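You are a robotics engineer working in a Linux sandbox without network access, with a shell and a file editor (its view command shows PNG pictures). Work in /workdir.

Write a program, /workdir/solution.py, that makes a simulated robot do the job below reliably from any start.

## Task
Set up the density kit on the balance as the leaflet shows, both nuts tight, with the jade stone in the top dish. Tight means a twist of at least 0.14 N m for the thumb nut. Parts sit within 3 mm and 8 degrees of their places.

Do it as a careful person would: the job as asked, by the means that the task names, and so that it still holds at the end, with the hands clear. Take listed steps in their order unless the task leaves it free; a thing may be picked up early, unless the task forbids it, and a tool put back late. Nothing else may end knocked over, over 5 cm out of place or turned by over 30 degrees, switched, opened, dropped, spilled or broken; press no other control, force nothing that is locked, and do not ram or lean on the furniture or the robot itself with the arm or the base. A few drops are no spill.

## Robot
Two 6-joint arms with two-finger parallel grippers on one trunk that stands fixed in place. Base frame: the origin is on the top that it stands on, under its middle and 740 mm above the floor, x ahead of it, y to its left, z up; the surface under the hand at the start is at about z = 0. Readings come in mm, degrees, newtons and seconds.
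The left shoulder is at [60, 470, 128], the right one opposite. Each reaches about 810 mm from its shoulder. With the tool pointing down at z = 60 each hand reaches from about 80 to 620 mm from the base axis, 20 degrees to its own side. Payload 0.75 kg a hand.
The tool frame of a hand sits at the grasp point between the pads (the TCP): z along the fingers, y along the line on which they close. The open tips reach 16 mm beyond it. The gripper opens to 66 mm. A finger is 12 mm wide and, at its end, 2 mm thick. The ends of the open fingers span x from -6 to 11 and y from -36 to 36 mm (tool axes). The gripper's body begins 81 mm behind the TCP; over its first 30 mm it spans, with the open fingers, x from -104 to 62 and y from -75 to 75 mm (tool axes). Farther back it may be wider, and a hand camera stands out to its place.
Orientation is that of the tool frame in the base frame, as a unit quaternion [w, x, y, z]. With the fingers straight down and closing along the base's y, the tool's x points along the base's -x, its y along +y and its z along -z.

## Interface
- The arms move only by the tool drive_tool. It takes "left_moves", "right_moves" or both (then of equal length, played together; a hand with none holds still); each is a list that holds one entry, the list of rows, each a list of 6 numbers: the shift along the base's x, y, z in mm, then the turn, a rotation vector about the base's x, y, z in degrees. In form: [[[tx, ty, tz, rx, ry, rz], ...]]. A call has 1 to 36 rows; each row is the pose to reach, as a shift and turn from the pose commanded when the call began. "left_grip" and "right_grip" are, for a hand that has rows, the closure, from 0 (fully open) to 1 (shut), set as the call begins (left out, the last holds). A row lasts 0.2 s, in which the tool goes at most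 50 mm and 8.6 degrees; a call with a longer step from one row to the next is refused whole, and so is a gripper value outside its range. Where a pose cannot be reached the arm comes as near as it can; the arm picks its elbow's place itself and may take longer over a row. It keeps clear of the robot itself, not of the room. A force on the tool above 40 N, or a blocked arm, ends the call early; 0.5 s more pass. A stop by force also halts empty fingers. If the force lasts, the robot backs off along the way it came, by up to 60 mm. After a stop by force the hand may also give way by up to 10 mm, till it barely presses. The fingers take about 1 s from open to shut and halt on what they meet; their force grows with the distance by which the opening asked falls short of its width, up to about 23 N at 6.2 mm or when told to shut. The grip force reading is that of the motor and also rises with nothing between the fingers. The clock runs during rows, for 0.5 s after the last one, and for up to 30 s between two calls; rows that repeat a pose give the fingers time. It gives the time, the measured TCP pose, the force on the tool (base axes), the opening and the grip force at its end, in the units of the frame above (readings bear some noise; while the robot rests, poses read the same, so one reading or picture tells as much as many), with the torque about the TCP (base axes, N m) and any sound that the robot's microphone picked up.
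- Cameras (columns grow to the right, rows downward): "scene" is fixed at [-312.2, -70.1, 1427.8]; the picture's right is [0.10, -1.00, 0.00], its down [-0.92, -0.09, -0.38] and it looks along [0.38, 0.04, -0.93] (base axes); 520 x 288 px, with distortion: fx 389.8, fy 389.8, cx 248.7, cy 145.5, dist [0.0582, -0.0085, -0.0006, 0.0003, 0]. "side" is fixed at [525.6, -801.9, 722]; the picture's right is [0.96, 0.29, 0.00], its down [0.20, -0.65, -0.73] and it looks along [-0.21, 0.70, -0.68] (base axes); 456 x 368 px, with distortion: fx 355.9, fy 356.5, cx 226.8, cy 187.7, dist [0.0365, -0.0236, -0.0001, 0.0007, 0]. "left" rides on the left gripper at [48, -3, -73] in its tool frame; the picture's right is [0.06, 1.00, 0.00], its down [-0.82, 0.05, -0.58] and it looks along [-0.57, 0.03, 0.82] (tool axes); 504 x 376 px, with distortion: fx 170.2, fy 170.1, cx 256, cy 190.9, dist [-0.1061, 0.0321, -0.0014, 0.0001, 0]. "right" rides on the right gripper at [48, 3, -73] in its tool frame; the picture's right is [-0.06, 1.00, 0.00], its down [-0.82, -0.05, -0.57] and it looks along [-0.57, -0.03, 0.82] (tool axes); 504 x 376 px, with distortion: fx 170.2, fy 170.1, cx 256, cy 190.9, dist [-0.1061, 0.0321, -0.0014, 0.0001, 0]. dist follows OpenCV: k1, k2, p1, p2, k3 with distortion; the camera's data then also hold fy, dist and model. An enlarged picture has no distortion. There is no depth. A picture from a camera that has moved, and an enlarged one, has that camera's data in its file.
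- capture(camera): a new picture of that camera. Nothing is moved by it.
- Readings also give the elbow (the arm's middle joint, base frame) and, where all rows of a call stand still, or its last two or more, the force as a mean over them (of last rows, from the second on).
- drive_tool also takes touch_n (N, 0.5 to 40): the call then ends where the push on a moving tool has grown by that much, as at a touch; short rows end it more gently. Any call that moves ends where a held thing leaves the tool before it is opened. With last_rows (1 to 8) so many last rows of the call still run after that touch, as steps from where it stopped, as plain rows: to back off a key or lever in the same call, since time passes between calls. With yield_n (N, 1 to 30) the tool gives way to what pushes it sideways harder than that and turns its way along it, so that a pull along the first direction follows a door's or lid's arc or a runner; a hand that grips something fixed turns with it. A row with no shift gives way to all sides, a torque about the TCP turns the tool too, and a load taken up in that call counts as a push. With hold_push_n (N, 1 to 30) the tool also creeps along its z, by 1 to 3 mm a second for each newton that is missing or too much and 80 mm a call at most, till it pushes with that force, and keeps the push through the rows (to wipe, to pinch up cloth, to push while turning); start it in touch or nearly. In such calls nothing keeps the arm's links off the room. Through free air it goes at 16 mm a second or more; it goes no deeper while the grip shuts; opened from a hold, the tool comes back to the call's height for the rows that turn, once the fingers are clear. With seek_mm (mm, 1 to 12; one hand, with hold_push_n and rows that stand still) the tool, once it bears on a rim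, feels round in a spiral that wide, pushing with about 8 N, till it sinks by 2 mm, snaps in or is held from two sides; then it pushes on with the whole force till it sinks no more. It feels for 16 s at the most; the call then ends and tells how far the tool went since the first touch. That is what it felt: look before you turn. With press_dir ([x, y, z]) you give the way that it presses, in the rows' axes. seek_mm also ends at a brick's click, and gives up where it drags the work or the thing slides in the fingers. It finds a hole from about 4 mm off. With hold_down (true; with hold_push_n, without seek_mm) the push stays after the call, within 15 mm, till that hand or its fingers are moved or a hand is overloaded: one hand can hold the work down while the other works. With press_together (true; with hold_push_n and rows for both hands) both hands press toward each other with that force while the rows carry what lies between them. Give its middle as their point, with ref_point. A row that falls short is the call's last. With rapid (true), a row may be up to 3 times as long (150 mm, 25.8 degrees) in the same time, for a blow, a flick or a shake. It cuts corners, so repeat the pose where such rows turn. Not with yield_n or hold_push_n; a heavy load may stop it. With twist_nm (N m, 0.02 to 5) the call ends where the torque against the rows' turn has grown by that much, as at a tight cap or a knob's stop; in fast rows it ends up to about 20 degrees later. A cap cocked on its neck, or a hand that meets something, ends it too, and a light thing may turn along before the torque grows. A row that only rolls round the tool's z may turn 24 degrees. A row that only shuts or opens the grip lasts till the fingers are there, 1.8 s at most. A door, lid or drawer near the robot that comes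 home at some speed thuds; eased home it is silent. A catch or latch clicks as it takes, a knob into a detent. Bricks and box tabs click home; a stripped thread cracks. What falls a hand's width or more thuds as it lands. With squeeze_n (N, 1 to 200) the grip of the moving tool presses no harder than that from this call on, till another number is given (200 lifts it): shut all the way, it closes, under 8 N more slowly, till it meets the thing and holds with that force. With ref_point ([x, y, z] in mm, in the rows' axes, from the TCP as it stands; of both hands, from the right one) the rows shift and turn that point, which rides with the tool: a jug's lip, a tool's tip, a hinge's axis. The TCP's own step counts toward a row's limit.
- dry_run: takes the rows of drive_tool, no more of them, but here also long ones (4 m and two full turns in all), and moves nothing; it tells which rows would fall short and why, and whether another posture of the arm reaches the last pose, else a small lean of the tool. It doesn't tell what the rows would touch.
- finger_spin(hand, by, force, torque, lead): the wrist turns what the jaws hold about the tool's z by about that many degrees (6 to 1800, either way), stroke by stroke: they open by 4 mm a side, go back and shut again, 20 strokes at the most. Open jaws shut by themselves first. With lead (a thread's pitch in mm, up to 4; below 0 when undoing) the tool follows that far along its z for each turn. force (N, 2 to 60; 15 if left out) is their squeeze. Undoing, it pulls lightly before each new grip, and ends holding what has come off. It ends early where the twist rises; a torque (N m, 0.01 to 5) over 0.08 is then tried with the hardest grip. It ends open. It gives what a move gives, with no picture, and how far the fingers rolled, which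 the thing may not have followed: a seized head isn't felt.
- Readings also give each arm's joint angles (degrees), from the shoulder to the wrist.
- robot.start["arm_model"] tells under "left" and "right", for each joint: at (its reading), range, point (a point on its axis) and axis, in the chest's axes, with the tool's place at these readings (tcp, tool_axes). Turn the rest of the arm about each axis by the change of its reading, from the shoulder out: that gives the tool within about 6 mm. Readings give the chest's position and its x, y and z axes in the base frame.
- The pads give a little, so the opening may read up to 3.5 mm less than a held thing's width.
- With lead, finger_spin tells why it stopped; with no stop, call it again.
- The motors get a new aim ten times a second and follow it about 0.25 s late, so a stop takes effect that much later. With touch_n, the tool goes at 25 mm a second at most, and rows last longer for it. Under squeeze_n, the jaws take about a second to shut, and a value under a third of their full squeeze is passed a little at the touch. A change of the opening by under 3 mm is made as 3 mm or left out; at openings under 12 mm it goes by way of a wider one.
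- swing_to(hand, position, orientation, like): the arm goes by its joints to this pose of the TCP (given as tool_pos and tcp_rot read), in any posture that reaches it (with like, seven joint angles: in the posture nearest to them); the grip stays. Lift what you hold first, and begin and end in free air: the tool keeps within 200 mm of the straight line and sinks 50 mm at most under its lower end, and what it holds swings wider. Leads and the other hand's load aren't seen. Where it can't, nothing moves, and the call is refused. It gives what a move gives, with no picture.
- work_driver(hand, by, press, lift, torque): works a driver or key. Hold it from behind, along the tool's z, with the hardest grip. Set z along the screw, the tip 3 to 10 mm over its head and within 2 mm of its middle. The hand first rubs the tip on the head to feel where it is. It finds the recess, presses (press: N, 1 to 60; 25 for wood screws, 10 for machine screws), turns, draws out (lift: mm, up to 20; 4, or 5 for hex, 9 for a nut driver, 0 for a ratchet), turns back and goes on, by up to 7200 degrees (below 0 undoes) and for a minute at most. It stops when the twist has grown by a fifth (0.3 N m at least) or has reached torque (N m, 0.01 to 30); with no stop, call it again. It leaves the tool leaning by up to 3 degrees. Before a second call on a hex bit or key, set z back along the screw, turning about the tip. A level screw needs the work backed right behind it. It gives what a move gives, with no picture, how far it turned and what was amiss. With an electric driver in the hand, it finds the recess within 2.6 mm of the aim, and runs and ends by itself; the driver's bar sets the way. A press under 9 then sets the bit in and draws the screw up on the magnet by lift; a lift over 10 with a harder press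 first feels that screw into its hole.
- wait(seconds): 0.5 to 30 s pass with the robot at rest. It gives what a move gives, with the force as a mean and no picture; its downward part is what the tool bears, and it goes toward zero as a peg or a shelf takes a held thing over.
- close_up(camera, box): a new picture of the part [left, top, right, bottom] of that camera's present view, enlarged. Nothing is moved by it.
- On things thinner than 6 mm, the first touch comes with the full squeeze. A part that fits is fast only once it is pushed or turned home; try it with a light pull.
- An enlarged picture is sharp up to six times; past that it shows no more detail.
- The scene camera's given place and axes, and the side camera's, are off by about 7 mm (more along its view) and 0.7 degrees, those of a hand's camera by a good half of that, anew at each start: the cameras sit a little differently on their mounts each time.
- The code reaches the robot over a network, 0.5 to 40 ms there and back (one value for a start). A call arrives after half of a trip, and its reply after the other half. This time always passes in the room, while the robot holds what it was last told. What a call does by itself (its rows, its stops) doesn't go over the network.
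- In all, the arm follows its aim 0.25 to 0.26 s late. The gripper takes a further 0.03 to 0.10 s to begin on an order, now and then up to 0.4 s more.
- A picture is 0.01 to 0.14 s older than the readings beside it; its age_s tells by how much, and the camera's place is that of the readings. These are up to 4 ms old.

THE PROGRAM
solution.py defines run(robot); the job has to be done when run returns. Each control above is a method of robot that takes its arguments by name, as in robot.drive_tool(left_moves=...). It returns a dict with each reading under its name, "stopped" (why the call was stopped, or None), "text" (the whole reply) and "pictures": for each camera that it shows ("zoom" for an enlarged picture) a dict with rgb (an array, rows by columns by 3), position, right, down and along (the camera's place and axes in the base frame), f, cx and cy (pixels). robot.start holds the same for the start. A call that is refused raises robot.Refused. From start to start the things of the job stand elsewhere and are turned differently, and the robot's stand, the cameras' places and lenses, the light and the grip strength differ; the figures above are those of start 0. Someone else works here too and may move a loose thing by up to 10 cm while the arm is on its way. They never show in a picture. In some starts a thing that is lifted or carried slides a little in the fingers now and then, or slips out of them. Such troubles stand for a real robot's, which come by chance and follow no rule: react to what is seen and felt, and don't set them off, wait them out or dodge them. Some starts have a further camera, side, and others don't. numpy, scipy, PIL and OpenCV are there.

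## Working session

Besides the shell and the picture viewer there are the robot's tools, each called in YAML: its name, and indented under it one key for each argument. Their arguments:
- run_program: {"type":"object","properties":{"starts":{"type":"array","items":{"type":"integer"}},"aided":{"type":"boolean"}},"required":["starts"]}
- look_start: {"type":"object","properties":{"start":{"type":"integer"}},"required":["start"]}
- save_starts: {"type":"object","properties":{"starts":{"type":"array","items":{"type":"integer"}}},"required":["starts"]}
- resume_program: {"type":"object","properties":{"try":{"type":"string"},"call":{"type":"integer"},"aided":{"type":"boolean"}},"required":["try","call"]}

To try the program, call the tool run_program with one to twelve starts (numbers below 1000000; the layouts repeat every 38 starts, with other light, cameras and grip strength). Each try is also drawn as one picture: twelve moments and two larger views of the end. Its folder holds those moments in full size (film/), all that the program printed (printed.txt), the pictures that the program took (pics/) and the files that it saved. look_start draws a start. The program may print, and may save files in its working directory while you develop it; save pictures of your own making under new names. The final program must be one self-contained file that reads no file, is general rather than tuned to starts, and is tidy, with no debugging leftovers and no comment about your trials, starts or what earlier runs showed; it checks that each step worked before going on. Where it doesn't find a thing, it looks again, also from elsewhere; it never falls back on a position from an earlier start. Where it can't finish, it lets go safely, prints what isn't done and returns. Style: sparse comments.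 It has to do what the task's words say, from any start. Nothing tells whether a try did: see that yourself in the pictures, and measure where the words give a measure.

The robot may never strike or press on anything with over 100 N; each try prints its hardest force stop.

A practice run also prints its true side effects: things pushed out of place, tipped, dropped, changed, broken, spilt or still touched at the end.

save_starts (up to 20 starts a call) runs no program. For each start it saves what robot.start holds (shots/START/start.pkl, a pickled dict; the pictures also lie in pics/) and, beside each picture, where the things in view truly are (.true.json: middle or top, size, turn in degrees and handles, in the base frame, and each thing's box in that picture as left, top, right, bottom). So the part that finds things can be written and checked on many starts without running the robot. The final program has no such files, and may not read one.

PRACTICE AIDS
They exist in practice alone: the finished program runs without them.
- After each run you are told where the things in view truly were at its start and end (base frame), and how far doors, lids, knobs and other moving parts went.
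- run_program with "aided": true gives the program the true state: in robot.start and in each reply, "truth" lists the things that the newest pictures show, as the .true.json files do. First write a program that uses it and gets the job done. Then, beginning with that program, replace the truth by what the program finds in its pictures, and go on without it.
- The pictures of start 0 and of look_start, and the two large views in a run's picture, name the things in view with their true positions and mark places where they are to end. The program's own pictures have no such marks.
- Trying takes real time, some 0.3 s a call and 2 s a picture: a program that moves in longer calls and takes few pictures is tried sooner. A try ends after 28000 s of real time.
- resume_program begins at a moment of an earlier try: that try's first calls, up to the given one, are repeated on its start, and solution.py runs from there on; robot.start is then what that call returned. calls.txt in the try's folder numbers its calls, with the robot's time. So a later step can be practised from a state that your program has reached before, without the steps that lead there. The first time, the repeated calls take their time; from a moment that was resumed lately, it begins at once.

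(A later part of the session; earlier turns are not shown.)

```bash
cd /workdir && cat src/g_*.py src/h_*.py
```

```text
# ---------------------------------------------------------------- seeing
GOOD_FIT = 0.4


class Eyes:
    def __init__(self, robot, belief, arms, things):
        self.robot, self.belief, self.arms, self.things = robot, belief, arms, things
        self.hands = [arm.hand for arm in arms]
        self.wide = Picture(robot.start['pictures']['scene'])
        self.camera, self.side = Node(belief, None, self.wide.given, spread(7, 7, 14, 0.7, 0.7, 0.7)), 'scene'

    def picture(self, owner, points=None):
        """A picture from the camera of an arm or of the scene, enlarged round the points if they are given."""
        wide, box = owner.wide, None
        if points is not None:
            size = np.array([wide.w, wide.h], float)
            u = np.clip(wide.project(apply(inv(owner.camera.pose), points)), 0, size)
            share = max(((u.max(0) - u.min(0) + 8) / size).max(), 1 / 6)
            corner = np.clip((u.max(0) + u.min(0) - share * size) / 2, 0, (1 - share) * size)
            box = np.r_[corner, corner + share * size].tolist() if share < 0.8 else None
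        reply = self.robot.close_up(camera=owner.side, box=box) if box else self.robot.capture(camera=owner.side)
        if owner in self.arms:
            owner.take(reply)
        return Picture(reply['pictures']['zoom' if box else owner.side])

    def screens(self, owner, skip=()):
        """What may stand in the camera's way. A held thing may seem to dip into what it bears on."""
        give = 2.5 * any(t.parent in self.hands for t in skip)
        out = [(t.shape, raised(t.pose, -give)) for t in self.things if t.found and t not in skip]
        for arm in self.arms:
            out += arm.gripper()[arm is owner:]
        return out

    def measure(self, node, group, pic, owner, screens, wider=0):
        cov = 2 * self.belief.doubt(node, owner.camera) + spread(0.3, 0.3, 0.3, 0.2, 0.2, 0.2) + wider
        found = fit([(pic, owner.camera.pose, screens)], group, node.pose, cov)
        if found:
            found.pull = (found.H + np.linalg.inv(cov)) @ untwist(inv(node.pose) @ found.T)
        return found

    def accept(self, node, found, owner):
        """Take in a fit, trusting it no further than the shapes are right."""
        to_eye = inv(node.pose) @ owner.camera.pose[:, 3]
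        model = spread(0.05, 0.05, 0.05, 0.06, 0.06, 0.06)
        model[:3, :3] += 0.003 ** 2 * np.outer(to_eye[:3], to_eye[:3])
        cap = np.linalg.inv(np.eye(6) + found.H @ model)
        self.belief.learn(self.belief.between(node, owner.camera), cap @ found.H, cap @ found.pull)

    def catch_up(self, thing, pic, owner, wider):
        """Follow the thing, with all that rides on it, if it fits clearly better elsewhere within the range wider."""
        members = [thing] + [t for t in self.things if t.found and t.rides_on(thing)]
        group, screens = [(t.shape, t.on(thing)) for t in members], self.screens(owner, members)
        near, far = (self.measure(thing, group, pic, owner, screens, w) for w in (0, wider))
        if far and far.count > 25 and far.score > max(GOOD_FIT, near.score + 0.04 if near and near.odd < 25 else 0):
            thing.loosen(wider)
            far.H = far.H / 2
            far.pull = far.pull / 2
            self.accept(thing, far, owner)

    def match(self, thing, pic, owner, wider=None):
        """Fit the thing in the picture: True, False, or None where too little of it shows."""
        if wider is not None:
            self.catch_up(thing, pic, owner, wider)
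        found = self.measure(thing, [(thing.shape, np.eye(4))], pic, owner, self.screens(owner, [thing]))
        if found is None or found.count < 14:
            return None
        if found.score < GOOD_FIT or found.odd > 25:
            return False
        self.accept(thing, found, owner)
        C = inv(owner.camera.pose)
        still = [(t.shape, C @ t.pose) for t in self.things if t.found and t is not thing and t.parent not in self.hands]
        pic.claim(outline(pic, thing.shape, C @ found.T, still))
        return True

    def calibrate(self, arm):
        """Find the camera's place on the hand from the fingers in its picture."""
        found = self.measure(arm.hand, [(fingertips_shape(arm.width), np.eye(4))], self.picture(arm), arm, [])
        if found and found.score > 0.5:
            self.accept(arm.hand, found, arm)
            return True
        return False


# ---------------------------------------------------------------- the job
def corners(T, xs, ys, zs):
    return apply(T, [(x, y, z) for x in xs for y in ys for z in zs])


def bounds(thing, margin=0.0):
    low, high = thing.shape.skin()[1:]
    return corners(thing.pose, *zip(low - margin, high + margin))


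def step(name, base, seat, gate, slack, lift=45):
    """The gate is the height over the seat at which the part first meets a rim; slack is the room it has there."""
    return SimpleNamespace(name=name, base=base, seat=seat, gate=gate, slack=slack, lift=lift)


THREAD, PITCH, TIGHT = 4.8, 0.8, 0.21
STEPS = [
    step('collar', 'balance', shift(z=41.5), 22.5, 0.9),
    step('frame', 'balance', shift(z=53), 11, 0.8),
    step('weight', 'frame', shift(79.7, 0, 12), 11, 0.9),
    step('weight', 'frame', shift(-79.7, 0, 12), 11, 0.9),
    step('bridge', 'balance', shift(z=36.5), 5, 0.5),
    step('beaker', 'bridge', shift(z=39), 6, 1.0),
    step('post', 'bridge', shift(0, -43.1, 41), 14, 0.35),
    step('thermometer', 'post', shift(0, 25, 10), 68, 0.9, lift=80),
    step('bar', 'frame', shift(z=129), 22, 0.7),
    step('nut', 'frame', shift(50, 0, 139 + THREAD), 12 - THREAD, 0.7),
    step('nut', 'frame', shift(-50, 0, 139 + THREAD), 12 - THREAD, 0.7),
    step('hanger', 'bar', shift(z=-92), 102, 1.5, lift=112),
    step('dish', 'hanger', shift(z=112.2), 6.8, 0.8),
    step('jade', 'dish', shift(z=12), 5, 1.5),
]
TIPS = (4, 0, 12)
GRID = np.mgrid[-3:3.1:0.25, -3:3.1:0.25].reshape(2, -1).T
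FLAT = spread(0, 0, 0.3, 0.15, 0.15, 0)
ROCKING = spread(0.3, 0.3, 0.4, 2.5, 2.5, 1)


class Job:
    def __init__(self, robot):
        self.robot, self.belief = robot, Belief()
        self.arms = [Arm(robot, self.belief, side) for side in ('left', 'right')]
        names = ['balance', 'holder', 'leaflet'] + [s.name for s in STEPS]
        self.things = [Thing(self.belief, name) for name in names]
        self.eyes = Eyes(robot, self.belief, self.arms, self.things)
        self.plan = Planner(self.arms, self.things)
        self.chance = np.random.default_rng(0)
        self.placed = []

    def the(self, name):
        return next(t for t in self.things if t.name == name)

    # ------------------------------------------------------------ moving about
    def go(self, arm, T, **options):
        stopped = arm.follow(self.plan.way(arm, T), **options)
        if stopped:
            raise Trouble('the %s arm was stopped: %s' % (arm.side, stopped))

    def slide(self, arm, T, pace=0.4, **options):
        stopped = arm.follow(arm.line(T), pace, **options)
        if stopped:
            raise Trouble('the %s arm was stopped: %s' % (arm.side, stopped))

    def hop(self, arm, T, rise, free=True):
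        stopped = arm.hop(T, rise, free)
        if stopped:
            raise Trouble('the %s arm was stopped: %s' % (arm.side, stopped))

    def park(self, arm):
        T = shift(300, 480 * arm.sign - 20, 300) @ ry(175)
        if norm(diff(T, arm.hand.pose)[:3]) > 30:
            self.go(arm, T, rest=0)

    def use(self, arm):
        self.park(self.plan.other(arm))

    def learn_arm(self, arm):
        """Learn the camera's place on the hand, then the joints' offsets from views of the balance."""
        for width in (66, 26):
            arm.grip(width)
            self.eyes.calibrate(arm)
        arm.grip(66)
        self.use(arm)
        balance, taken, good = self.the('balance'), [], 0
        for distance in (260, 220, 190, 190, 220):
            T = self.plan.view(arm, apply(balance.pose, (0, -15, 42)), distance, taken)
            if T is not None and good < 3:
                taken.append(T)
                self.go(arm, T)
                good += bool(self.eyes.match(balance, self.eyes.picture(arm, bounds(balance, 15)), arm))
        if not good:
            raise Trouble('the %s hand does not see the balance' % arm.side)

    # ------------------------------------------------------------ looking
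    def see(self, arm, thing, doubt=0.0):
        """Look at a thing that stands somewhere, perhaps up to some times doubt (mm) off where it is believed."""
        margin = 4 + 2.5 * (doubt + np.sqrt(np.diag(self.belief.doubt(thing, arm.camera))[:3].max()))
        pic = self.eyes.picture(arm, bounds(thing, margin))
        wider = spread(doubt, doubt, 0.7 * doubt, 1, 1, doubt / 2) if doubt else None
        if thing.parent in self.things:
            self.eyes.match(thing.parent, pic, arm, wider)
        return self.eyes.match(thing, pic, arm, wider)

    def see_held(self, arm, pic=None, jolt=1):
        thing = arm.held
        A = adjoint(inv(thing.local) @ shift(4, 0, 10))
        thing.loosen(A @ spread(0.1, 0.02, 0.1, 0.05, 0.25 * jolt, 0.05) @ A.T)
        pic = pic or self.eyes.picture(arm, bounds(thing, 8))
        return self.eyes.match(thing, pic, arm, A @ spread(2, 0.2, 2, 1, 5, 1) @ A.T)

    def see_kit(self, arm, points):
        """Fit the balance and all that is on it in one picture; gives the picture and what fitted."""
        pic, seen = self.eyes.picture(arm, points), {}
        for thing in [self.the('balance')] + self.placed:
            rocks = thing.name == 'frame'
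            if thing.parent:
                thing.loosen(spread(0.03, 0.03, 0.03, *[0.12 if rocks else 0.04] * 3))
            seen[thing] = self.eyes.match(thing, pic, arm, ROCKING if rocks else None)
        return pic, seen

    def see_seat(self, arm, base, seat, whole=False, jolt=1):
        """One picture of the held thing with its seat and what is round it."""
        low, high = arm.held.shape.skin()[1:]
        reach = np.maximum(high[:2] + 6, (32, 20) if base.name == 'frame' else 0)
        points = [corners(arm.held.pose, *zip(low - 3, np.r_[high[:2] + 3, min(high[2], 25)])),
                  corners(base.pose @ seat, *zip(np.r_[-reach, -6], np.r_[reach, 5]))]
        if whole:
            points += [bounds(self.the('balance')), bounds(base), bounds(arm.held)]
        pic, seen = self.see_kit(arm, np.vstack(points))
        return self.see_held(arm, pic, jolt), any(seen.values())

    # ------------------------------------------------------------ taking and setting down
    def settle(self, arm, goal, point, limits, tries=5):
        """Hop until the point, carried by the tool, is within the limits of where the tool's pose goal has it."""
        bias = np.zeros(6)
        for attempt in range(tries + 1):
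            miss = np.r_[apply(arm.hand.pose, point) - apply(goal, point), diff(arm.hand.pose, goal)[3:]]
            share = np.abs(miss) / limits
            if max(norm(share[:2]), *share[2:]) < 1 + 0.1 * attempt:
                return True
            bias += 0.3 * np.clip(miss, -2, 2) * (attempt > 0)
            if attempt < tries:
                self.hop(arm, moved(goal, -bias), 5)
        return False

    def close_on(self, arm, thing, G, width):
        arm.grip(0)
        if not width - 5 < arm.width < width + 3:
            raise Trouble('the grip on the %s reads %.1f mm' % (thing.name, arm.width))
        thing.hang_on(arm.hand)
        arm.held = thing
        A = adjoint(G @ shift(4, 0, 10))
        thing.loosen(A @ spread(0.5, 2, 0.4, 1.5, 1.0, 2 * bool(thing.kind.period)) @ A.T)
        off = untwist(inv(G @ shift(4, 0, 10)) @ inv(thing.local) @ shift(4, 0, 10))
        H = np.linalg.inv(spread(99, 0.25, 99, 0.6, 99, 0.6 if thing.name in ('bar', 'bridge', 'post') else 99))
        self.belief.learn(np.linalg.inv(A) @ self.belief.between(thing, arm.hand), H, H @ off)

    def pick(self, arm, thing, G, width, lift):
        self.use(arm)
        arm.grip(opening(width))
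        self.go(arm, raised(thing.pose @ G, 45))
        if not self.see(arm, thing, 7):
            raise Trouble('the %s is not where it was' % thing.name)
        self.slide(arm, raised(thing.pose @ G, 24))
        self.see(arm, thing)
        self.settle(arm, raised(thing.pose @ G, 24), TIPS, (3.5, 3.5, 6, 2, 2, 2))
        self.slide(arm, raised(thing.pose @ G, 7))
        self.see(arm, thing)
        self.slide(arm, thing.pose @ G, 0.2)
        self.settle(arm, thing.pose @ G, TIPS, (1.5, 1.5, 1.1, 1.5, 1.5, 1.5))
        home = thing.pose
        self.close_on(arm, thing, G, width)
        for height in np.linspace(0, lift, int(lift / 50) + 2)[1:]:
            self.slide(arm, raised(home, height) @ inv(thing.local))
            self.see_held(arm)

    def let_go(self, arm, base, seat, sigma):
        thing = arm.held
        arm.relax()
        thing.hang_on(base)
        width, arm.held = arm.width, None
        arm.grip(min(66, width + 14))
        if seat is not None:
            thing.put(base, seat, spread(*sigma))
        self.slide(arm, raised(arm.hand.pose, 30))

    def height(self, thing, base, seat):
        return (inv(seat) @ thing.on(base))[2, 3]

    def lower(self, arm, base, seat, height):
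        """Straight down to the height over the seat, or as far as it goes."""
        thing = arm.held
        goal = raised(base.pose @ seat if base else seat, height) @ inv(thing.local)
        self.slide(arm, goal, 0.2, free=False, rest=1)
        return self.height(thing, base, seat)

    def put_down(self, arm, X):
        thing = arm.held
        self.go(arm, raised(X, 40) @ inv(thing.local))
        self.see_held(arm)
        self.slide(arm, raised(X, 5) @ inv(thing.local))
        self.settle(arm, raised(X, 5) @ inv(thing.local), TIPS, (4, 4, 3, 1.2, 1.2, 4))
        self.lower(arm, None, X, -2.5)
        self.let_go(arm, None, None, None)
        A = adjoint(inv(thing.pose) @ pose(thing.pose[:3, 3]))
        thing.loosen(A @ spread(1.5, 1.5, 2, 2, 2, 2) @ A.T)
        d = diff(thing.pose, X)
        self.belief.pin(thing, None, moved(X, d * (1, 1, 0, 0, 0, 1)), (5, 5, 5, 5, 5, 5))

    def sink(self, arm, base, seat, bias):
        """Lower the held thing in its hole as far as it goes; gives the height left."""
        thing = arm.held
        now, stride = self.height(thing, base, seat), 6
        for _ in range(10):
            goal = raised(moved(base.pose @ seat, -bias), max(now - stride, -1.5 if now < 8 else 3))
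            self.slide(arm, goal @ inv(thing.local), 0.25, free=False, rest=1)
            before, now = now, self.height(thing, base, seat)
            if now < 0.8 or now > before - 1.5:
                break
            stride = min(2 * stride, 25)
        self.see_seat(arm, base, seat)
        return self.height(thing, base, seat)

    def tap(self, arm, base, seat, s):
        """Tap the held thing onto its seat, learning from each miss where the arm lands and where the hole is."""
        thing = arm.held
        level, bias, odds, taps = s.gate, np.zeros(6), None, 0
        for _ in range(16):
            if odds is None:
                odds = (1 + (GRID ** 2).sum(1) / 0.7) ** -2.2
            aside = np.r_[max(GRID, key=lambda p: odds @ np.exp(-((GRID - p) ** 2).sum(1) / 0.7)), 0, 0, 0, 0]
            low = max(level - 4.5, -2)
            self.hop(arm, raised(moved(base.pose @ seat, aside - bias), low) @ inv(thing.local), level + 4 - low, False)
            self.see_seat(arm, base, seat, jolt=3)
            miss, now = diff(thing.pose, base.pose @ seat), self.height(thing, base, seat)
            if now < level - 2 or now < 1.5:
                level = now if now < 0.8 else self.sink(arm, base, seat, bias - aside)
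                if level < 1.5:
                    return True
                odds = None
            else:
                taps += 1
                bias += max(0.4, 0.9 - 0.2 * taps) * np.clip(miss - aside, -2.5, 2.5) * (1, 1, 0, 0, 0, thing.kind.period > 0)
                odds = odds * (1 - 0.7 * np.exp(-((GRID - miss[:2]) ** 2).sum(1) / (2 * s.slack ** 2)))
        return False

    def insert(self, arm, base, seat, s):
        thing = arm.held
        self.go(arm, raised(base.pose @ seat, s.gate + 22) @ inv(thing.local))
        for _ in range(3):
            self.see_seat(arm, base, seat, whole=True, jolt=4)
            self.see_seat(arm, base, seat)
            self.slide(arm, raised(base.pose @ seat, s.gate + 5) @ inv(thing.local), 0.3)
            self.see_seat(arm, base, seat)
            if self.tap(arm, base, seat, s):
                return
            self.slide(arm, raised(arm.hand.pose, s.gate + 22 - self.height(thing, base, seat)), 0.3)
        raise Trouble('the %s does not go in' % thing.name)

    # ------------------------------------------------------------ the nuts
    def swivel(self, arm, X, H, start, end, **options):
        """Turn the tool, at H on the pose X, clockwise down the thread; gives how far it went and why it stopped."""
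        before, path = arm.hand.pose, [arm.q]
        for a in np.linspace(start, end, int(abs(end - start) / 5) + 2)[1:]:
            path.append(ik(arm.base, X @ shift(z=-PITCH * a / 360) @ rz(-a) @ H, path[-1]))
            if path[-1] is None:
                raise Trouble('the %s arm does not reach that far' % arm.side)
        stopped = arm.follow(path[1:], **options)
        return wrap(-yaw_of(arm.hand.pose @ inv(before)) - 155) + 155, stopped

    def tighten(self, arm, X):
        """Turn on in small steps while the nut resists; gives how far, and whether it bore the full twist twice."""
        H, total, firm = inv(X) @ arm.hand.pose, 0, 0
        for k in range(8):
            total += self.swivel(arm, X, H, 5 * k, 5 * k + 5, free=False)[0]
            firm += arm.twist > TIGHT and arm.width > 15
            if firm == 2 or k > 1 and arm.twist < 0.11:
                break
        return total, firm == 2

    def screw(self, arm, base, seat, G):
        """Run the held nut down its thread stroke by stroke, and tighten it."""
        nut, total, stopped = arm.held, 0, None
        span, full = self.plan.arc(arm, nut, base.pose @ seat, G, 36), 360 * THREAD / PITCH
        for _ in range(int(1.6 * full / max(span, 20)) + 4):
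            X = base.pose @ seat @ pose((inv(seat) @ nut.on(base))[:3, 3])
            H, turned, tight = inv(X) @ arm.hand.pose, 0, False
            if stopped:
                turned, tight = self.tighten(arm, X)
            if not tight and turned < span:
                more, stopped = self.swivel(arm, X, H, turned, span, free=False, twist_nm=0.1)
                turned += more
                if arm.width > 15 and (stopped or arm.twist > 0.15) and turned < span:
                    more, tight = self.tighten(arm, X)
                    turned += more
                stopped = stopped or arm.twist > 0.15
            total += turned
            arm.relax()
            arm.held = None
            arm.grip(36)
            nut.put(base, seat @ shift(z=-THREAD * min(total / full, 1)), spread(0.25, 0.25, 0.5, 0.5, 0.5, 0.1))
            if tight and total > 0.75 * full:
                return
            X = base.pose @ nut.local
            self.swivel(arm, X, G, turned, 0)
            pic, _ = self.see_kit(arm, corners(nut.pose, (-35, 35), (-25, 25), (-12, 20)))
            if not self.eyes.match(nut, pic, arm):
                raise Trouble('the nut is not on its stud')
            self.settle(arm, base.pose @ seat @ pose((inv(seat) @ nut.on(base))[:3, 3]) @ G, TIPS, (1.5, 1.5, 1.4, 1.5, 1.5, 3))
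            arm.grip(0)
        raise Trouble('the nut does not get tight')

    # ------------------------------------------------------------ one part from its place to its seat
    def seats(self, s):
        base = next(t for t in self.things if t.name == s.base)
        seat = s.seat
        if s.name == 'post' and apply(base.on(self.the('balance')), seat[:3, 3])[1] > 0:
            seat = rz(180) @ seat
        return base, seat

    def hand_over(self, giver, X, G, width):
        taker, thing = self.plan.other(giver), giver.held
        taker.grip(28)
        self.go(giver, X @ inv(thing.local))
        self.see_held(giver)
        for back in (60, 28, 0):
            T = thing.pose @ G @ shift(z=-back)
            (self.go if back == 60 else self.slide)(taker, T)
            if not self.see(taker, thing) and back == 28:
                raise Trouble('the %s hand does not see the %s' % (taker.side, thing.name))
        self.settle(taker, thing.pose @ G, TIPS, (1.3, 1.3, 1.3, 1.2, 1.2, 1.2))
        self.close_on(taker, thing, G, width)
        giver.held = None
        giver.grip(28)
        self.slide(giver, giver.hand.pose @ shift(z=-50))
        self.park(giver)
        self.see_held(taker)

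    def fetch(self, thing, base, seat, s):
        """Get the thing into a hand that can set it on its seat; gives that arm and the seat as turned for it."""
        grips, lying = thing.kind.grips, thing.pose[2, 2] < 0.7
        seats = [seat @ S for S in thing.turns()]
        finish = self.plan.strokes if s.name == 'nut' else self.plan.holds
        ends = finish(thing, [base.pose @ X for X in seats], grips, s.gate + 22, 12)
        onward = {key: cost + grips[key[1]][2] for key, (cost, _) in ends.items()}
        takes, meetings = lying_post_grips() if lying else grips, {}
        for _ in range(3):
            turns = thing.turns()
            starts = self.plan.holds(thing, [thing.pose @ S for S in turns], takes, s.lift, 18)
            if lying and not meetings:
                for giver in self.arms:
                    last = sorted((c, i) for (arm, i), c in onward.items() if arm is not giver)[:2]
                    for j in {j for j, (G, _, _) in enumerate(takes) if (thing.pose @ G)[2, 2] < -0.8}:
                        for cost, i in last:
                            more, X = self.plan.meeting(giver, takes[j][0], grips[i][0], thing)
                            if cost + more / 2 < meetings.get((giver, j), (50,))[0]:
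                                meetings[giver, j] = cost + more / 2 + takes[j][2], i, X
                onward = {key: m[0] for key, m in meetings.items()}
            cost, key = min(((starts[k][0] + onward[k], k) for k in starts if k in onward), default=(NEVER, None),
                            key=lambda c: c[0])
            spot = None
            if cost > min(onward.values(), default=0) + 4 and thing.parent is None:
                first = {k: c + takes[k[1]][2] / 2 for k, (c, _) in starts.items()}
                rest = shift(*-thing.pose[:2, 3]) @ thing.pose
                other, via, X = self.plan.stopover(thing, rest, takes, first, onward)
                if other + 2 < cost:
                    key, spot = via, X
            if key is None:
                break
            (arm, i), (G, width, _) = key, takes[key[1]]
            thing.relabel(turns[starts[key][1]])
            self.pick(arm, thing, G, width, s.lift)
            if spot is not None:
                self.put_down(arm, spot)
                continue
            if lying:
                _, i, X = meetings[key]
                self.hand_over(arm, X, *grips[i][:2])
                arm = self.plan.other(arm)
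            return arm, grips[i][0], seats[ends[arm, i][1]]
        raise Trouble('no grip brings the %s to its place' % thing.name)

    def mount(self, s):
        base, seat = self.seats(s)
        goal = (base.pose @ seat)[:3, 3]
        side = min(self.arms, key=lambda arm: norm(goal - arm.base))
        thing = min((t for t in self.things if t.name == s.name and not t.done),
                    key=lambda t: norm(t.pose[:3, 3] - side.base))
        arm, G, seat = self.fetch(thing, base, seat, s)
        self.insert(arm, base, seat, s)
        if s.name == 'nut':
            self.screw(arm, base, seat, G)
            self.slide(arm, raised(arm.hand.pose, 30))
        else:
            self.let_go(arm, base, seat, (s.slack / 2, s.slack / 2, 0.5, 0.5, 0.5, 1))
        pic, _ = self.see_kit(arm, bounds(thing, 25))
        self.eyes.match(thing, pic, arm, spread(2, 2, 2, 3, 3, 3))
        thing.done = True
        self.placed.append(thing)
```

```bash
cd /workdir && cat dev_tail.py main_a.py && cat off.py svy.py t_det0.py recs.py v.py
```

```text
# ================================================================ DEV ONLY
import pickle, time, traceback, os, sys
np.set_printoptions(precision=2, suppress=True, linewidth=200)
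class Recorder:
    def __init__(s, robot, n0=0):
        s.robot, s.start, s.n, s.log, s.clock = robot, robot.start, n0, [], 0
        s.Refused = getattr(robot, 'Refused', Exception)
    def __getattr__(s, name):
        def call(**k):
            r = getattr(s.robot, name)(**k); s.n += 1; s.clock = r.get('clock', s.clock)
            s.log.append((s.n, name, k, {a: b for a, b in r.items() if a not in ('pictures',)}))
            if r.get('stopped'): say('STOPPED', r['stopped'])
            if 'sound' in r.get('text', '') or 'heard' in r.get('text', ''): say('SOUND', [l for l in r['text'].split('\n') if 'sound' in l or 'heard' in l])
            return r
        return call
REC = None; OUT = None; T0 = time.time()
def say(*a):
    if OUT: print('%4d %5.0f' % (REC.n, time.time() - T0), *a, file=OUT, flush=True)
def save_state(job, path, extra=None):
    nodes = job.belief.nodes; ix = lambda n: None if n is None else nodes.index(n)
    st = dict(P=job.belief.P, n=REC.n, extra=extra, placed=[ix(t) for t in job.placed], nodes=[], arms=[], wide={})
    for n in nodes:
        st['nodes'].append({k: (ix(v) if k == 'parent' else v) for k, v in vars(n).items() if k in ('parent', 'local', 'found', 'done', 'q', 'offset', 'play') })
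    for a in job.arms: st['arms'].append(dict(aim=a.aim, width=a.width, x=a.lag.x, P=a.lag.P, held=ix(a.held)))
    pickle.dump(st, open(path, 'wb'))
def load_state(job, path):
    st = pickle.load(open(path, 'rb')); nodes = job.belief.nodes; job.belief.P = st['P']
    for n, d in zip(nodes, st['nodes']):
        for k, v in d.items(): setattr(n, k, (None if v is None else nodes[v]) if k == 'parent' else v)
    for a, d in zip(job.arms, st['arms']):
        a.aim, a.width, a.lag.x, a.lag.P, a.held = d['aim'], d['width'], d['x'], d['P'], None if d['held'] is None else nodes[d['held']]
        a.hand.nudge(np.zeros(len(st['P'])))
    job.placed = [nodes[i] for i in st['placed']]
    return st
def truth_pose(t):
    c = np.array(t['centre'], float); n = t['name']
    if n == 'density balance': return shift(c[0], c[1]) @ rz(t['yaw']) @ shift(y=20)
    if n == 'leaflet': return shift(c[0], c[1]) @ rz(t['yaw']) @ shift(y=-96)
    if n == 'thermometer post': return None
    return shift(c[0], c[1], t['foot_top_z'][0]) @ rz(t['yaw'])
NAMES = {'density balance': 'balance', 'dust collar': 'collar', 'weighing frame': 'frame', 'counterweight': 'weight', 'beaker bridge': 'bridge', 'small beaker': 'beaker', 'thermometer post': 'post', 'thermometer': 'thermometer', 'cross bar': 'bar', 'basket hanger': 'hanger', 'weighing dish': 'dish', 'jade stone': 'jade', 'thumb nut': 'nut', 'parts holder': 'holder', 'leaflet': 'leaflet'}
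def post_poses(t):
    c = np.array(t['centre'], float); up = t['foot_top_z'][1] > 20
    rests = [rx(90)] if up else [rx(90) @ rz(90), rx(90) @ rz(-90)]
    return [pose([c[0], c[1], 17.3 if up else 4.9]) @ rz(t['yaw'] + a) @ R @ shift(0, -13.3, -39) for R in rests for a in (0, 90, 180, 270)]
def set_truth(job, truth, post=0):
    for t in truth:
        name = NAMES[t['name']]; th = next((x for x in job.things if x.name == name and not x.found), None)
        if th is None: continue
        T = post_poses(t)[post] if name == 'post' else truth_pose(t)
        A = adjoint(inv(T) @ pose(T[:3, 3]))
        th.put(None, T, A @ (spread(2, 2, 0, 0, 0, 2 if th.kind.period else .1) + FLAT * (30 if name == 'post' else 1)) @ A.T); th.found = True
    for name, p in (('hanger', (52, -6, 26)), ('thermometer', (-5, -6, 60))):
        job.the(name).put(job.the('holder'), pose(p), spread(1, 1, .4, 1, 1, .1))
    if not job.the('leaflet').found:
        job.the('leaflet').put(None, shift(525, -40) @ rz(-90), np.eye(6)); job.the('leaflet').found = True
SHOW = {'n': None}
def flush_show():
    if SHOW['n'] is not None: cv2.imwrite('v/%04d.jpg' % SHOW['n'], SHOW['im'], [1, 88]); SHOW['n'] = None
def hook(job):
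    os.makedirs('v', exist_ok=True); os.makedirs('m', exist_ok=True)
    measure = job.eyes.measure
    def m(node, group, pic, owner, screens, wider=0):
        T_before, doubt = node.pose, job.belief.doubt(node, owner.camera)
        f = measure(node, group, pic, owner, screens, wider); name = getattr(node, 'name', 'fingers'); shape = group[0][0]
        if sys._getframe(2).f_code.co_name == 'catch_up' or sys._getframe(1).f_code.co_name == 'catch_up':
            SHOW['cu'] = SHOW.get('cu', [])[-1:] + [f]
            a = SHOW['cu'][0]
            if np.ndim(wider) and f and f.count > 25 and f.score > max(GOOD_FIT, a.score + .04 if a and a.odd < 25 else 0): say('    CATCH UP %s %.2f -> %.2f n%d' % (name, a.score if a else 0, f.score, f.count), untwist(inv(T_before) @ f.T))
            return f
        if SHOW['n'] != REC.n:
            flush_show(); SHOW.update(n=REC.n, im=cv2.resize(cv2.cvtColor(pic.rgb, cv2.COLOR_RGB2BGR), None, fx=1.5, fy=1.5), k=0, recs=[])
            cv2.putText(SHOW['im'], '%d %s' % (REC.n, owner.side), (4, 16), 0, .55, (0, 0, 255), 1, cv2.LINE_AA)
        if f and f.count >= 14:
            C = inv(owner.camera.pose); o = outline(pic, shape, C @ f.T, [(s, C @ S) for s, S in screens], 6)
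            col = [(0, 0, 255), (0, 255, 0), (255, 255, 0), (255, 0, 255), (0, 255, 255)][SHOW['k'] % 5]; SHOW['k'] += 1
            for u in o.u: cv2.circle(SHOW['im'], tuple(int(round(a)) for a in ((u + .5) * 1.5 - .5) * 8), 6, col, -1, cv2.LINE_AA, 3)
            cv2.putText(SHOW['im'], '%s %.2f n%d odd%.0f' % (name, f.score, f.count, f.odd), (4, 16 + 16 * SHOW['k']), 0, .45, col, 1, cv2.LINE_AA)
            say('    fit %s%s %.2f n%d odd %.1f' % (name, '', f.score, f.count, f.odd), untwist(inv(T_before) @ f.T))
            SHOW['recs'].append(dict(name=name, T=C @ f.T, T0=C @ T_before, doubt=doubt, score=f.score, count=f.count, odd=f.odd, held=getattr(owner, 'held', None) is node))
            st = dict(recs=SHOW['recs'], side=owner.side, cam=dict(f=pic.f[0], fy=pic.f[1], cx=pic.c[0], cy=pic.c[1], dist=pic.dist), C=owner.camera.pose,
                      things=[(t.name, C @ t.pose) for t in job.things if t.found], hands=[(a.side, C @ a.hand.pose, a.width) for a in job.arms])
            pickle.dump(st, open('m/%04d.pkl' % REC.n, 'wb'))
        return f
    job.eyes.measure = m
    def wrap_(name, before=None, after=None):
        fn = getattr(job, name, None)
        if fn is None: return
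        def w(*a, **k):
            if before: say(name, before(*a, **k))
            r = fn(*a, **k)
            if after and after(r, *a, **k): say(name + '>', after(r, *a, **k))
            return r
        setattr(job, name, w)
    def rel(arm, base, seat):
        d = untwist(inv(seat) @ arm.held.on(base)); sd = np.sqrt(np.diag(job.belief.doubt(arm.held, base)))
        return '%s sd %s F %s' % (d, sd[:3], arm.reply[arm.side + '_force'])
    tilt = lambda T: 'tilt %.0f' % angle(T[:3, 2], -UP)
    wrap_('pick', lambda arm, thing, G, width, lift: '%s %s %s q %s' % (arm.side, thing.name, tilt(thing.pose @ G), ik(arm.base, thing.pose @ G).round(0)))
    wrap_('close_on', lambda arm, thing, G, width: untwist(inv(G) @ inv(thing.pose) @ arm.hand.pose), lambda r, arm, thing, G, width: 'width %.1f' % arm.width)
    wrap_('sink', None, lambda r, arm, *a: '%.1f' % r)
    wrap_('insert', lambda arm, base, seat, s, *a: '%s %s q %s' % (arm.side, s.name, ik(arm.base, base.pose @ seat @ inv(arm.held.local)).round(0)))
    wrap_('see_seat', None, lambda r, arm, base, seat, *a, **k: '%s %s' % (r, rel(arm, base, seat)))
    wrap_('lower', None, lambda r, arm, base, seat, h: 'to %.1f %s' % (h, rel(arm, base, seat)))
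    wrap_('put_down', lambda arm, X: X[:3, 3]); wrap_('hand_over', lambda arm, X, *a: X[:3, 3])
    def after_settle(r, arm, goal, point, *a, **k):
        return '%s %s' % (r, np.r_[apply(arm.hand.pose, point) - apply(goal, point), diff(arm.hand.pose, goal)[3:]])
    wrap_('settle', None, after_settle)
    wrap_('learn_arm', None, lambda r, arm: 'offsets %s sd %s' % (arm.hand.offset, np.sqrt(np.diag(job.belief.P)[arm.hand.slot])))
    wrap_('swivel', None, lambda r, arm, X, H, a, b, **k: '%.0f..%.0f went %.0f twist %.2f w %.1f F %s %s' % (a, b, r[0], arm.twist, arm.width, arm.reply[arm.side + '_force'], (r[1] or '')[:90]))
    wrap_('see_kit', None, lambda r, arm, *a: 'frame %s' % untwist(inv(STEPS[1].seat) @ job.the('frame').on(job.the('balance')) @ rz(180 * (abs(yaw_of(job.the('frame').local)) > 90))) if job.the('frame').done and not arm.held else '')
    job.wrap_, job.rel = wrap_, rel
def begin(robot):
    """Sets up the recorder and the job, from a checkpoint where RESUME names one."""
    global REC, OUT
    OUT = open('log.txt', 'w'); REC = Recorder(robot)
    if RESUME:
        REC.start = pickle.load(open(os.path.dirname(RESUME) + '/start.pkl', 'rb'))
    pickle.dump(REC.start, open('start.pkl', 'wb'))
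    job = Job(REC); st = None
    if RESUME:
        st = load_state(job, RESUME); REC.n = st['n']
    hook(job)
    return job, st
def finish():
    flush_show(); pickle.dump(REC.log, open('calls.pkl', 'wb')); say('END clock', REC.clock, 'cpu %.0f' % time.process_time())
def checkpoint(job, tag, extra=None):
    save_state(job, 'ck_%s.pkl' % tag, extra); say('CHECKPOINT', tag, 'call', REC.n)
def survey_shots(job, robot):
    """Scene tiles and hand pictures, with the truth, for offline work on the detector."""
    shots, truth = [], {}
    def note(r):
        for t in r.get('truth') or []: truth[t['name'], tuple(np.round(np.array(t['centre']) / 8))] = t
    note(robot.start)
    def keep(owner, r, key):
        note(r); d = dict(r['pictures'][key]); d['rgb'] = cv2.imencode('.png', d['rgb'])[1]
        shots.append(dict(side=owner.side, zoom=key == 'zoom', data=d, C=owner.camera.pose, hands=[(a.side, a.hand.q, a.width) for a in job.arms]))
    r = REC.capture(camera='scene'); keep(job.eyes, r, 'scene')
    wide = job.eyes.wide
    u = wide.project(apply(inv(wide.given), corners(np.eye(4), (0, 620), (-540, 500), (0, 60))))
    size = np.array([wide.w, wide.h], float); lo, hi = np.clip(u.min(0), 0, size), np.clip(u.max(0), 0, size)
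    tile = size / (wide.f[0] / 1500 * 1) / 1.0 * 0 + size / np.clip(1550 / wide.f[0], 3, 6)
    n = np.ceil((hi - lo - 0.15 * tile) / (0.85 * tile)).astype(int)
    for x in np.linspace(lo[0], hi[0] - tile[0], n[0]):
        for y in np.linspace(lo[1], hi[1] - tile[1], n[1]):
            keep(job.eyes, REC.close_up(camera='scene', box=[x, y, x + tile[0], y + tile[1]]), 'zoom')
    for arm in job.arms:
        arm.grip(66)
        for x, y, az in ((230, 300, 65), (330, 380, 140)):
            job.go(arm, shift(x, y * arm.sign, 330) @ rz(-az * arm.sign) @ ry(180))
            keep(arm, REC.capture(camera=arm.side), arm.side)
            for bx, by in ((40, 30), (234, 30), (40, 174), (234, 174)):
                keep(arm, REC.close_up(camera=arm.side, box=[bx, by, bx + 230, by + 172]), 'zoom')
        job.park(arm)
    pickle.dump(dict(shots=shots, truth=list(truth.values())), open('survey.pkl', 'wb'))
    return list(truth.values())

def run(robot):
    job, st = begin(robot)
    try:
        key = int(abs(REC.start['left_tool_pos'][0]) * 10) % 1000
        todo = PLANS.get(key, list(range(14)))
        if st is None:
            for arm in job.arms: job.park(arm)
            truth = survey_shots(job, robot)
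            set_truth(job, truth)
            bal, post = job.the('balance'), job.the('post')
            job.eyes.match(bal, job.eyes.picture(job.eyes, bounds(bal, 30)), job.eyes)
            t = next(t for t in truth if t['name'] == 'thermometer post')
            pic = job.eyes.picture(job.eyes, bounds(post, 40)); sc = []
            for T in post_poses(t):
                post.local = T; f = job.eyes.measure(post, [(post.shape, np.eye(4))], pic, job.eyes, []); sc.append(f.score if f else 0)
            T = post_poses(t)[int(np.argmax(sc))]; A = adjoint(inv(T) @ pose(T[:3, 3])); post.put(None, T, A @ spread(2, 2, 1, 2, 2, 2) @ A.T); say('post', np.array(sc))
            if todo:
                for arm in job.arms: job.learn_arm(arm)
            checkpoint(job, '0', 0)
        for n, k in enumerate(todo):
            if st and n < st['extra']: continue
            s = STEPS[k]; say('=== STEP', k, s.name)
            job.mount(s)
            checkpoint(job, str(n + 1), n + 1)
    except Exception:
        say(traceback.format_exc()); print(traceback.format_exc()[-300:])
    finish()

PLANS={59: [1, 8, 11, 12, 13], 841: [1, 4, 5, 8, 11, 12, 13], 693: [1, 2, 3, 8, 9], 804: [1, 8, 10], 614: [1, 4, 5, 6, 7], 927: [1, 2, 3, 8, 10], 324: [1, 8, 11, 12, 13], 69: [0, 1, 2, 3, 4], 109: [4, 6, 7], 930: [1, 8, 9], 726: [1, 8, 11, 12, 13], 532: [1, 8, 10]}
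import os; os.environ.setdefault('OMP_NUM_THREADS','1'); os.environ.setdefault('OPENBLAS_NUM_THREADS','1')
import build as _b
exec(compile(_b.core()+open('/workdir/dev_tail.py').read(),'core','exec'))
from mont import mont
from truth import truth
from off import *
import glob
def survey(i):
    f=(glob.glob(f'/workdir/runs/012_start{i}/survey.pkl')+glob.glob(f'/workdir/runs/011_start{i}/survey.pkl'))[0]
    S=pickle.load(open(f,'rb')); S['start']=pickle.load(open(f.replace('survey','start'),'rb'))
    for s in S['shots']: s['data']['rgb']=cv2.imdecode(s['data']['rgb'],1)
    groups=[]
    for s in S['shots']:
        if not s['zoom']: groups.append(dict(wide=s,tiles=[]))
        else: groups[-1]['tiles'].append(s['data'])
    S['groups']=groups
    return S
def stitch(tiles):
    f=tiles[0]['f']; h,w=tiles[0]['rgb'].shape[:2]
    low=np.min([(-np.array([t['cx'],t['cy']]))*f/t['f'] for t in tiles],0); high=np.max([(np.array([w,h])-[t['cx'],t['cy']])*f/t['f'] for t in tiles],0)
    size=tuple(int(a) for a in high-low); total,weight=0,1e-6
    ramp=np.outer(*[np.minimum(np.arange(n)+1,n-np.arange(n)) for n in (h,w)]).astype(np.float32)[...,None]
    for t in tiles:
        k=f/t['f']; M=np.array([[k,0,-low[0]-k*t['cx']],[0,k,-low[1]-k*t['cy']]])
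        part=cv2.warpAffine(np.dstack([t['rgb']*ramp,ramp]),M,size); total=total+part[...,:3]; weight=weight+part[...,3:]
    return dict(tiles[0],rgb=(total/weight).astype(np.uint8),cx=-low[0],cy=-low[1])
if __name__=='__main__':
    ims=[]
    for i,g in ((6,0),(16,0),(6,1),(16,4)):
        S=survey(i); G=S['groups'][g]; print(i,len(G['tiles']),sorted({t['f'] for t in G['tiles']}),G['wide']['data']['f'])
        im=stitch(G['tiles'])['rgb'][:,:,::-1]; print(im.shape); ims.append(cv2.resize(im,(900,int(900*im.shape[0]/im.shape[1])),interpolation=cv2.INTER_AREA))
    mont(ims,'tmp/a.png',2,1)
from svy import *
import time
ORDER=['balance','leaflet','holder','frame','bridge','bar','beaker','post','collar','dish','jade','weight','nut']
def true_list(S):
    out=[]
    for t in S['truth']:
        n=NAMES[t['name']]; c=np.array(t['centre'],float)
        if not any(m==n and norm(c-d)<15 for m,d,_ in out): out.append((n,c,t))
    return out
def centre(kind,T):
    P=apply(T,kind.shape.skin()[0]); lo,hi=kind.shape.skin()[1:]; return apply(T,(lo+hi)/2)
rows=[]
for i in map(int,sys.argv[2:]):
    S=survey(i); TR=true_list(S); t0=time.time()
    pic=Picture(stitch(S['groups'][0]['tiles'])); C=pic.given; known=[]
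    for name in ORDER:
        K=KINDS[name]; free=1-cv2.dilate(pic.cover([(s,inv(C)@T) for s,T in known]),np.ones((5,5),np.uint8)); fits=[]
        for rest in K.rests:
            area=((380,-260),(720,260)) if name=='leaflet' else ((-20,-540),(620,540))
            Ts,step,dy=scan(pic,C,K.shape,rest,(-120,-60) if name=='leaflet' else (0,K.period),area,free,5 if K.period else 8)
            for T in Ts:
                A=adjoint(inv(T)@pose(T[:3,3])); cov=A@spread(step/2+3,step/2+3,12,.8,.8,dy/1.5 if K.period else .01)@A.T
                f=fit([(pic,C,known)],[(K.shape,np.eye(4))],T,cov,2)
                if f and f.count>10: fits.append(f)
        fits.sort(key=lambda f:-(f.score-.004*f.odd)); got=[]
        for f in fits:
            c=centre(K,f.T); d=min([(norm((c-x)[:2]),m) for m,x,_ in TR if m not in('hanger','thermometer')],default=(999,''))
            ok=d[0]<45 and d[1]==name or name=='leaflet' and f is fits[0]
            if any(norm(c-g)<14 for g in got): continue
            got.append(c)
            inner=cv2.erode(pic.cover([(K.shape,inv(C)@f.T)]),np.ones((3,3),np.uint8))*free
            k=int(6*pic.f[0]/norm(f.T[:3,3]-C[:3,3])); ring=(cv2.dilate(inner,np.ones((4*k+1,)*2,np.uint8))-cv2.dilate(inner,np.ones((2*k+1,)*2,np.uint8)))*free
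            L=np.log(pic.rgb[inner>0]+8.); Rr=np.log(pic.rgb[ring>0]+8.); 
            u=pic.project(apply(inv(C),np.mgrid[20:520:20,-440:441:20,0:1].reshape(3,-1).T)); u=u[pic.inside(u)].astype(int); tab=np.median(np.log(pic.rgb[u[:,1],u[:,0]]+8.),0)
            if len(L)>3 and len(Rr)>3:
                a,b=np.median(L,0)-np.median(Rr,0),np.median(Rr,0)-tab
                rows.append(dict(i=i,name=name,ok=ok,near=d,score=f.score,count=f.count,odd=f.odd,a=a,b=b,c=c,T=f.T,rank=len(got)))
            if ok and sum(s is K.shape for s,_ in known)<1+(name in('nut','weight')): 
                known.append((K.shape,f.T))
                if name=='holder': known+=[(KINDS['hanger'].shape,f.T@shift(52,-6,26)),(KINDS['thermometer'].shape,f.T@shift(-5,-6,60))]
    print(i,'%.0fs'%(time.time()-t0),'missing',[n for n in ORDER if sum(s is KINDS[n].shape for s,_ in known)<1+(n in('nut','weight'))],flush=True)
pickle.dump(rows,open(f'tmp/det{sys.argv[1]}.pkl','wb'))
"""Pictures of a dev run with the fits made in them."""
import json,glob,pickle,os,numpy as np,cv2
_ix={}
def index(run):
    if run not in _ix:
        _ix[run]=[(f,json.load(open(f))) for f in sorted(glob.glob(f'/workdir/runs/{run}/pics/*.json'),key=lambda f:int(os.path.basename(f).split('_')[0])) if 'true' not in f]
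    return _ix[run]
def load(run,n,Picture):
    st=pickle.load(open(f'/workdir/runs/{run}/m/{n:04d}.pkl','rb')); c=st['cam']
    fs=[(abs(int(os.path.basename(f).split('_')[0])-n),f,j) for f,j in index(run) if abs(j['f']-c['f'])+abs(j['cx']-c['cx'])+abs(j['cy']-c['cy'])<.3]
    fs=[(np.linalg.norm(np.array(j['position'])-st['C'][:3,3])//40,d,f,j) for d,f,j in fs]
    _,_,f,j=min(fs,key=lambda x:x[:3]); d=dict(j); d['rgb']=cv2.imread(f[:-5]+'.png')[:,:,::-1]
    st['pic']=Picture(d); st['file']=f; return st
import sys,glob
from mont import mont
run=sys.argv[1]; fs=sorted(glob.glob(f'runs/{run}/v/*.jpg')); sel=[]
for a in sys.argv[2].split(','):
    lo,hi=(a.split('-')*2)[:2]; sel+=[f for f in fs if int(lo)<=int(f[-8:-4])<=int(hi)]
mont(sel,'tmp/a.png',int(sys.argv[3]) if len(sys.argv)>3 else 4,float(sys.argv[4]) if len(sys.argv)>4 else .62)
```

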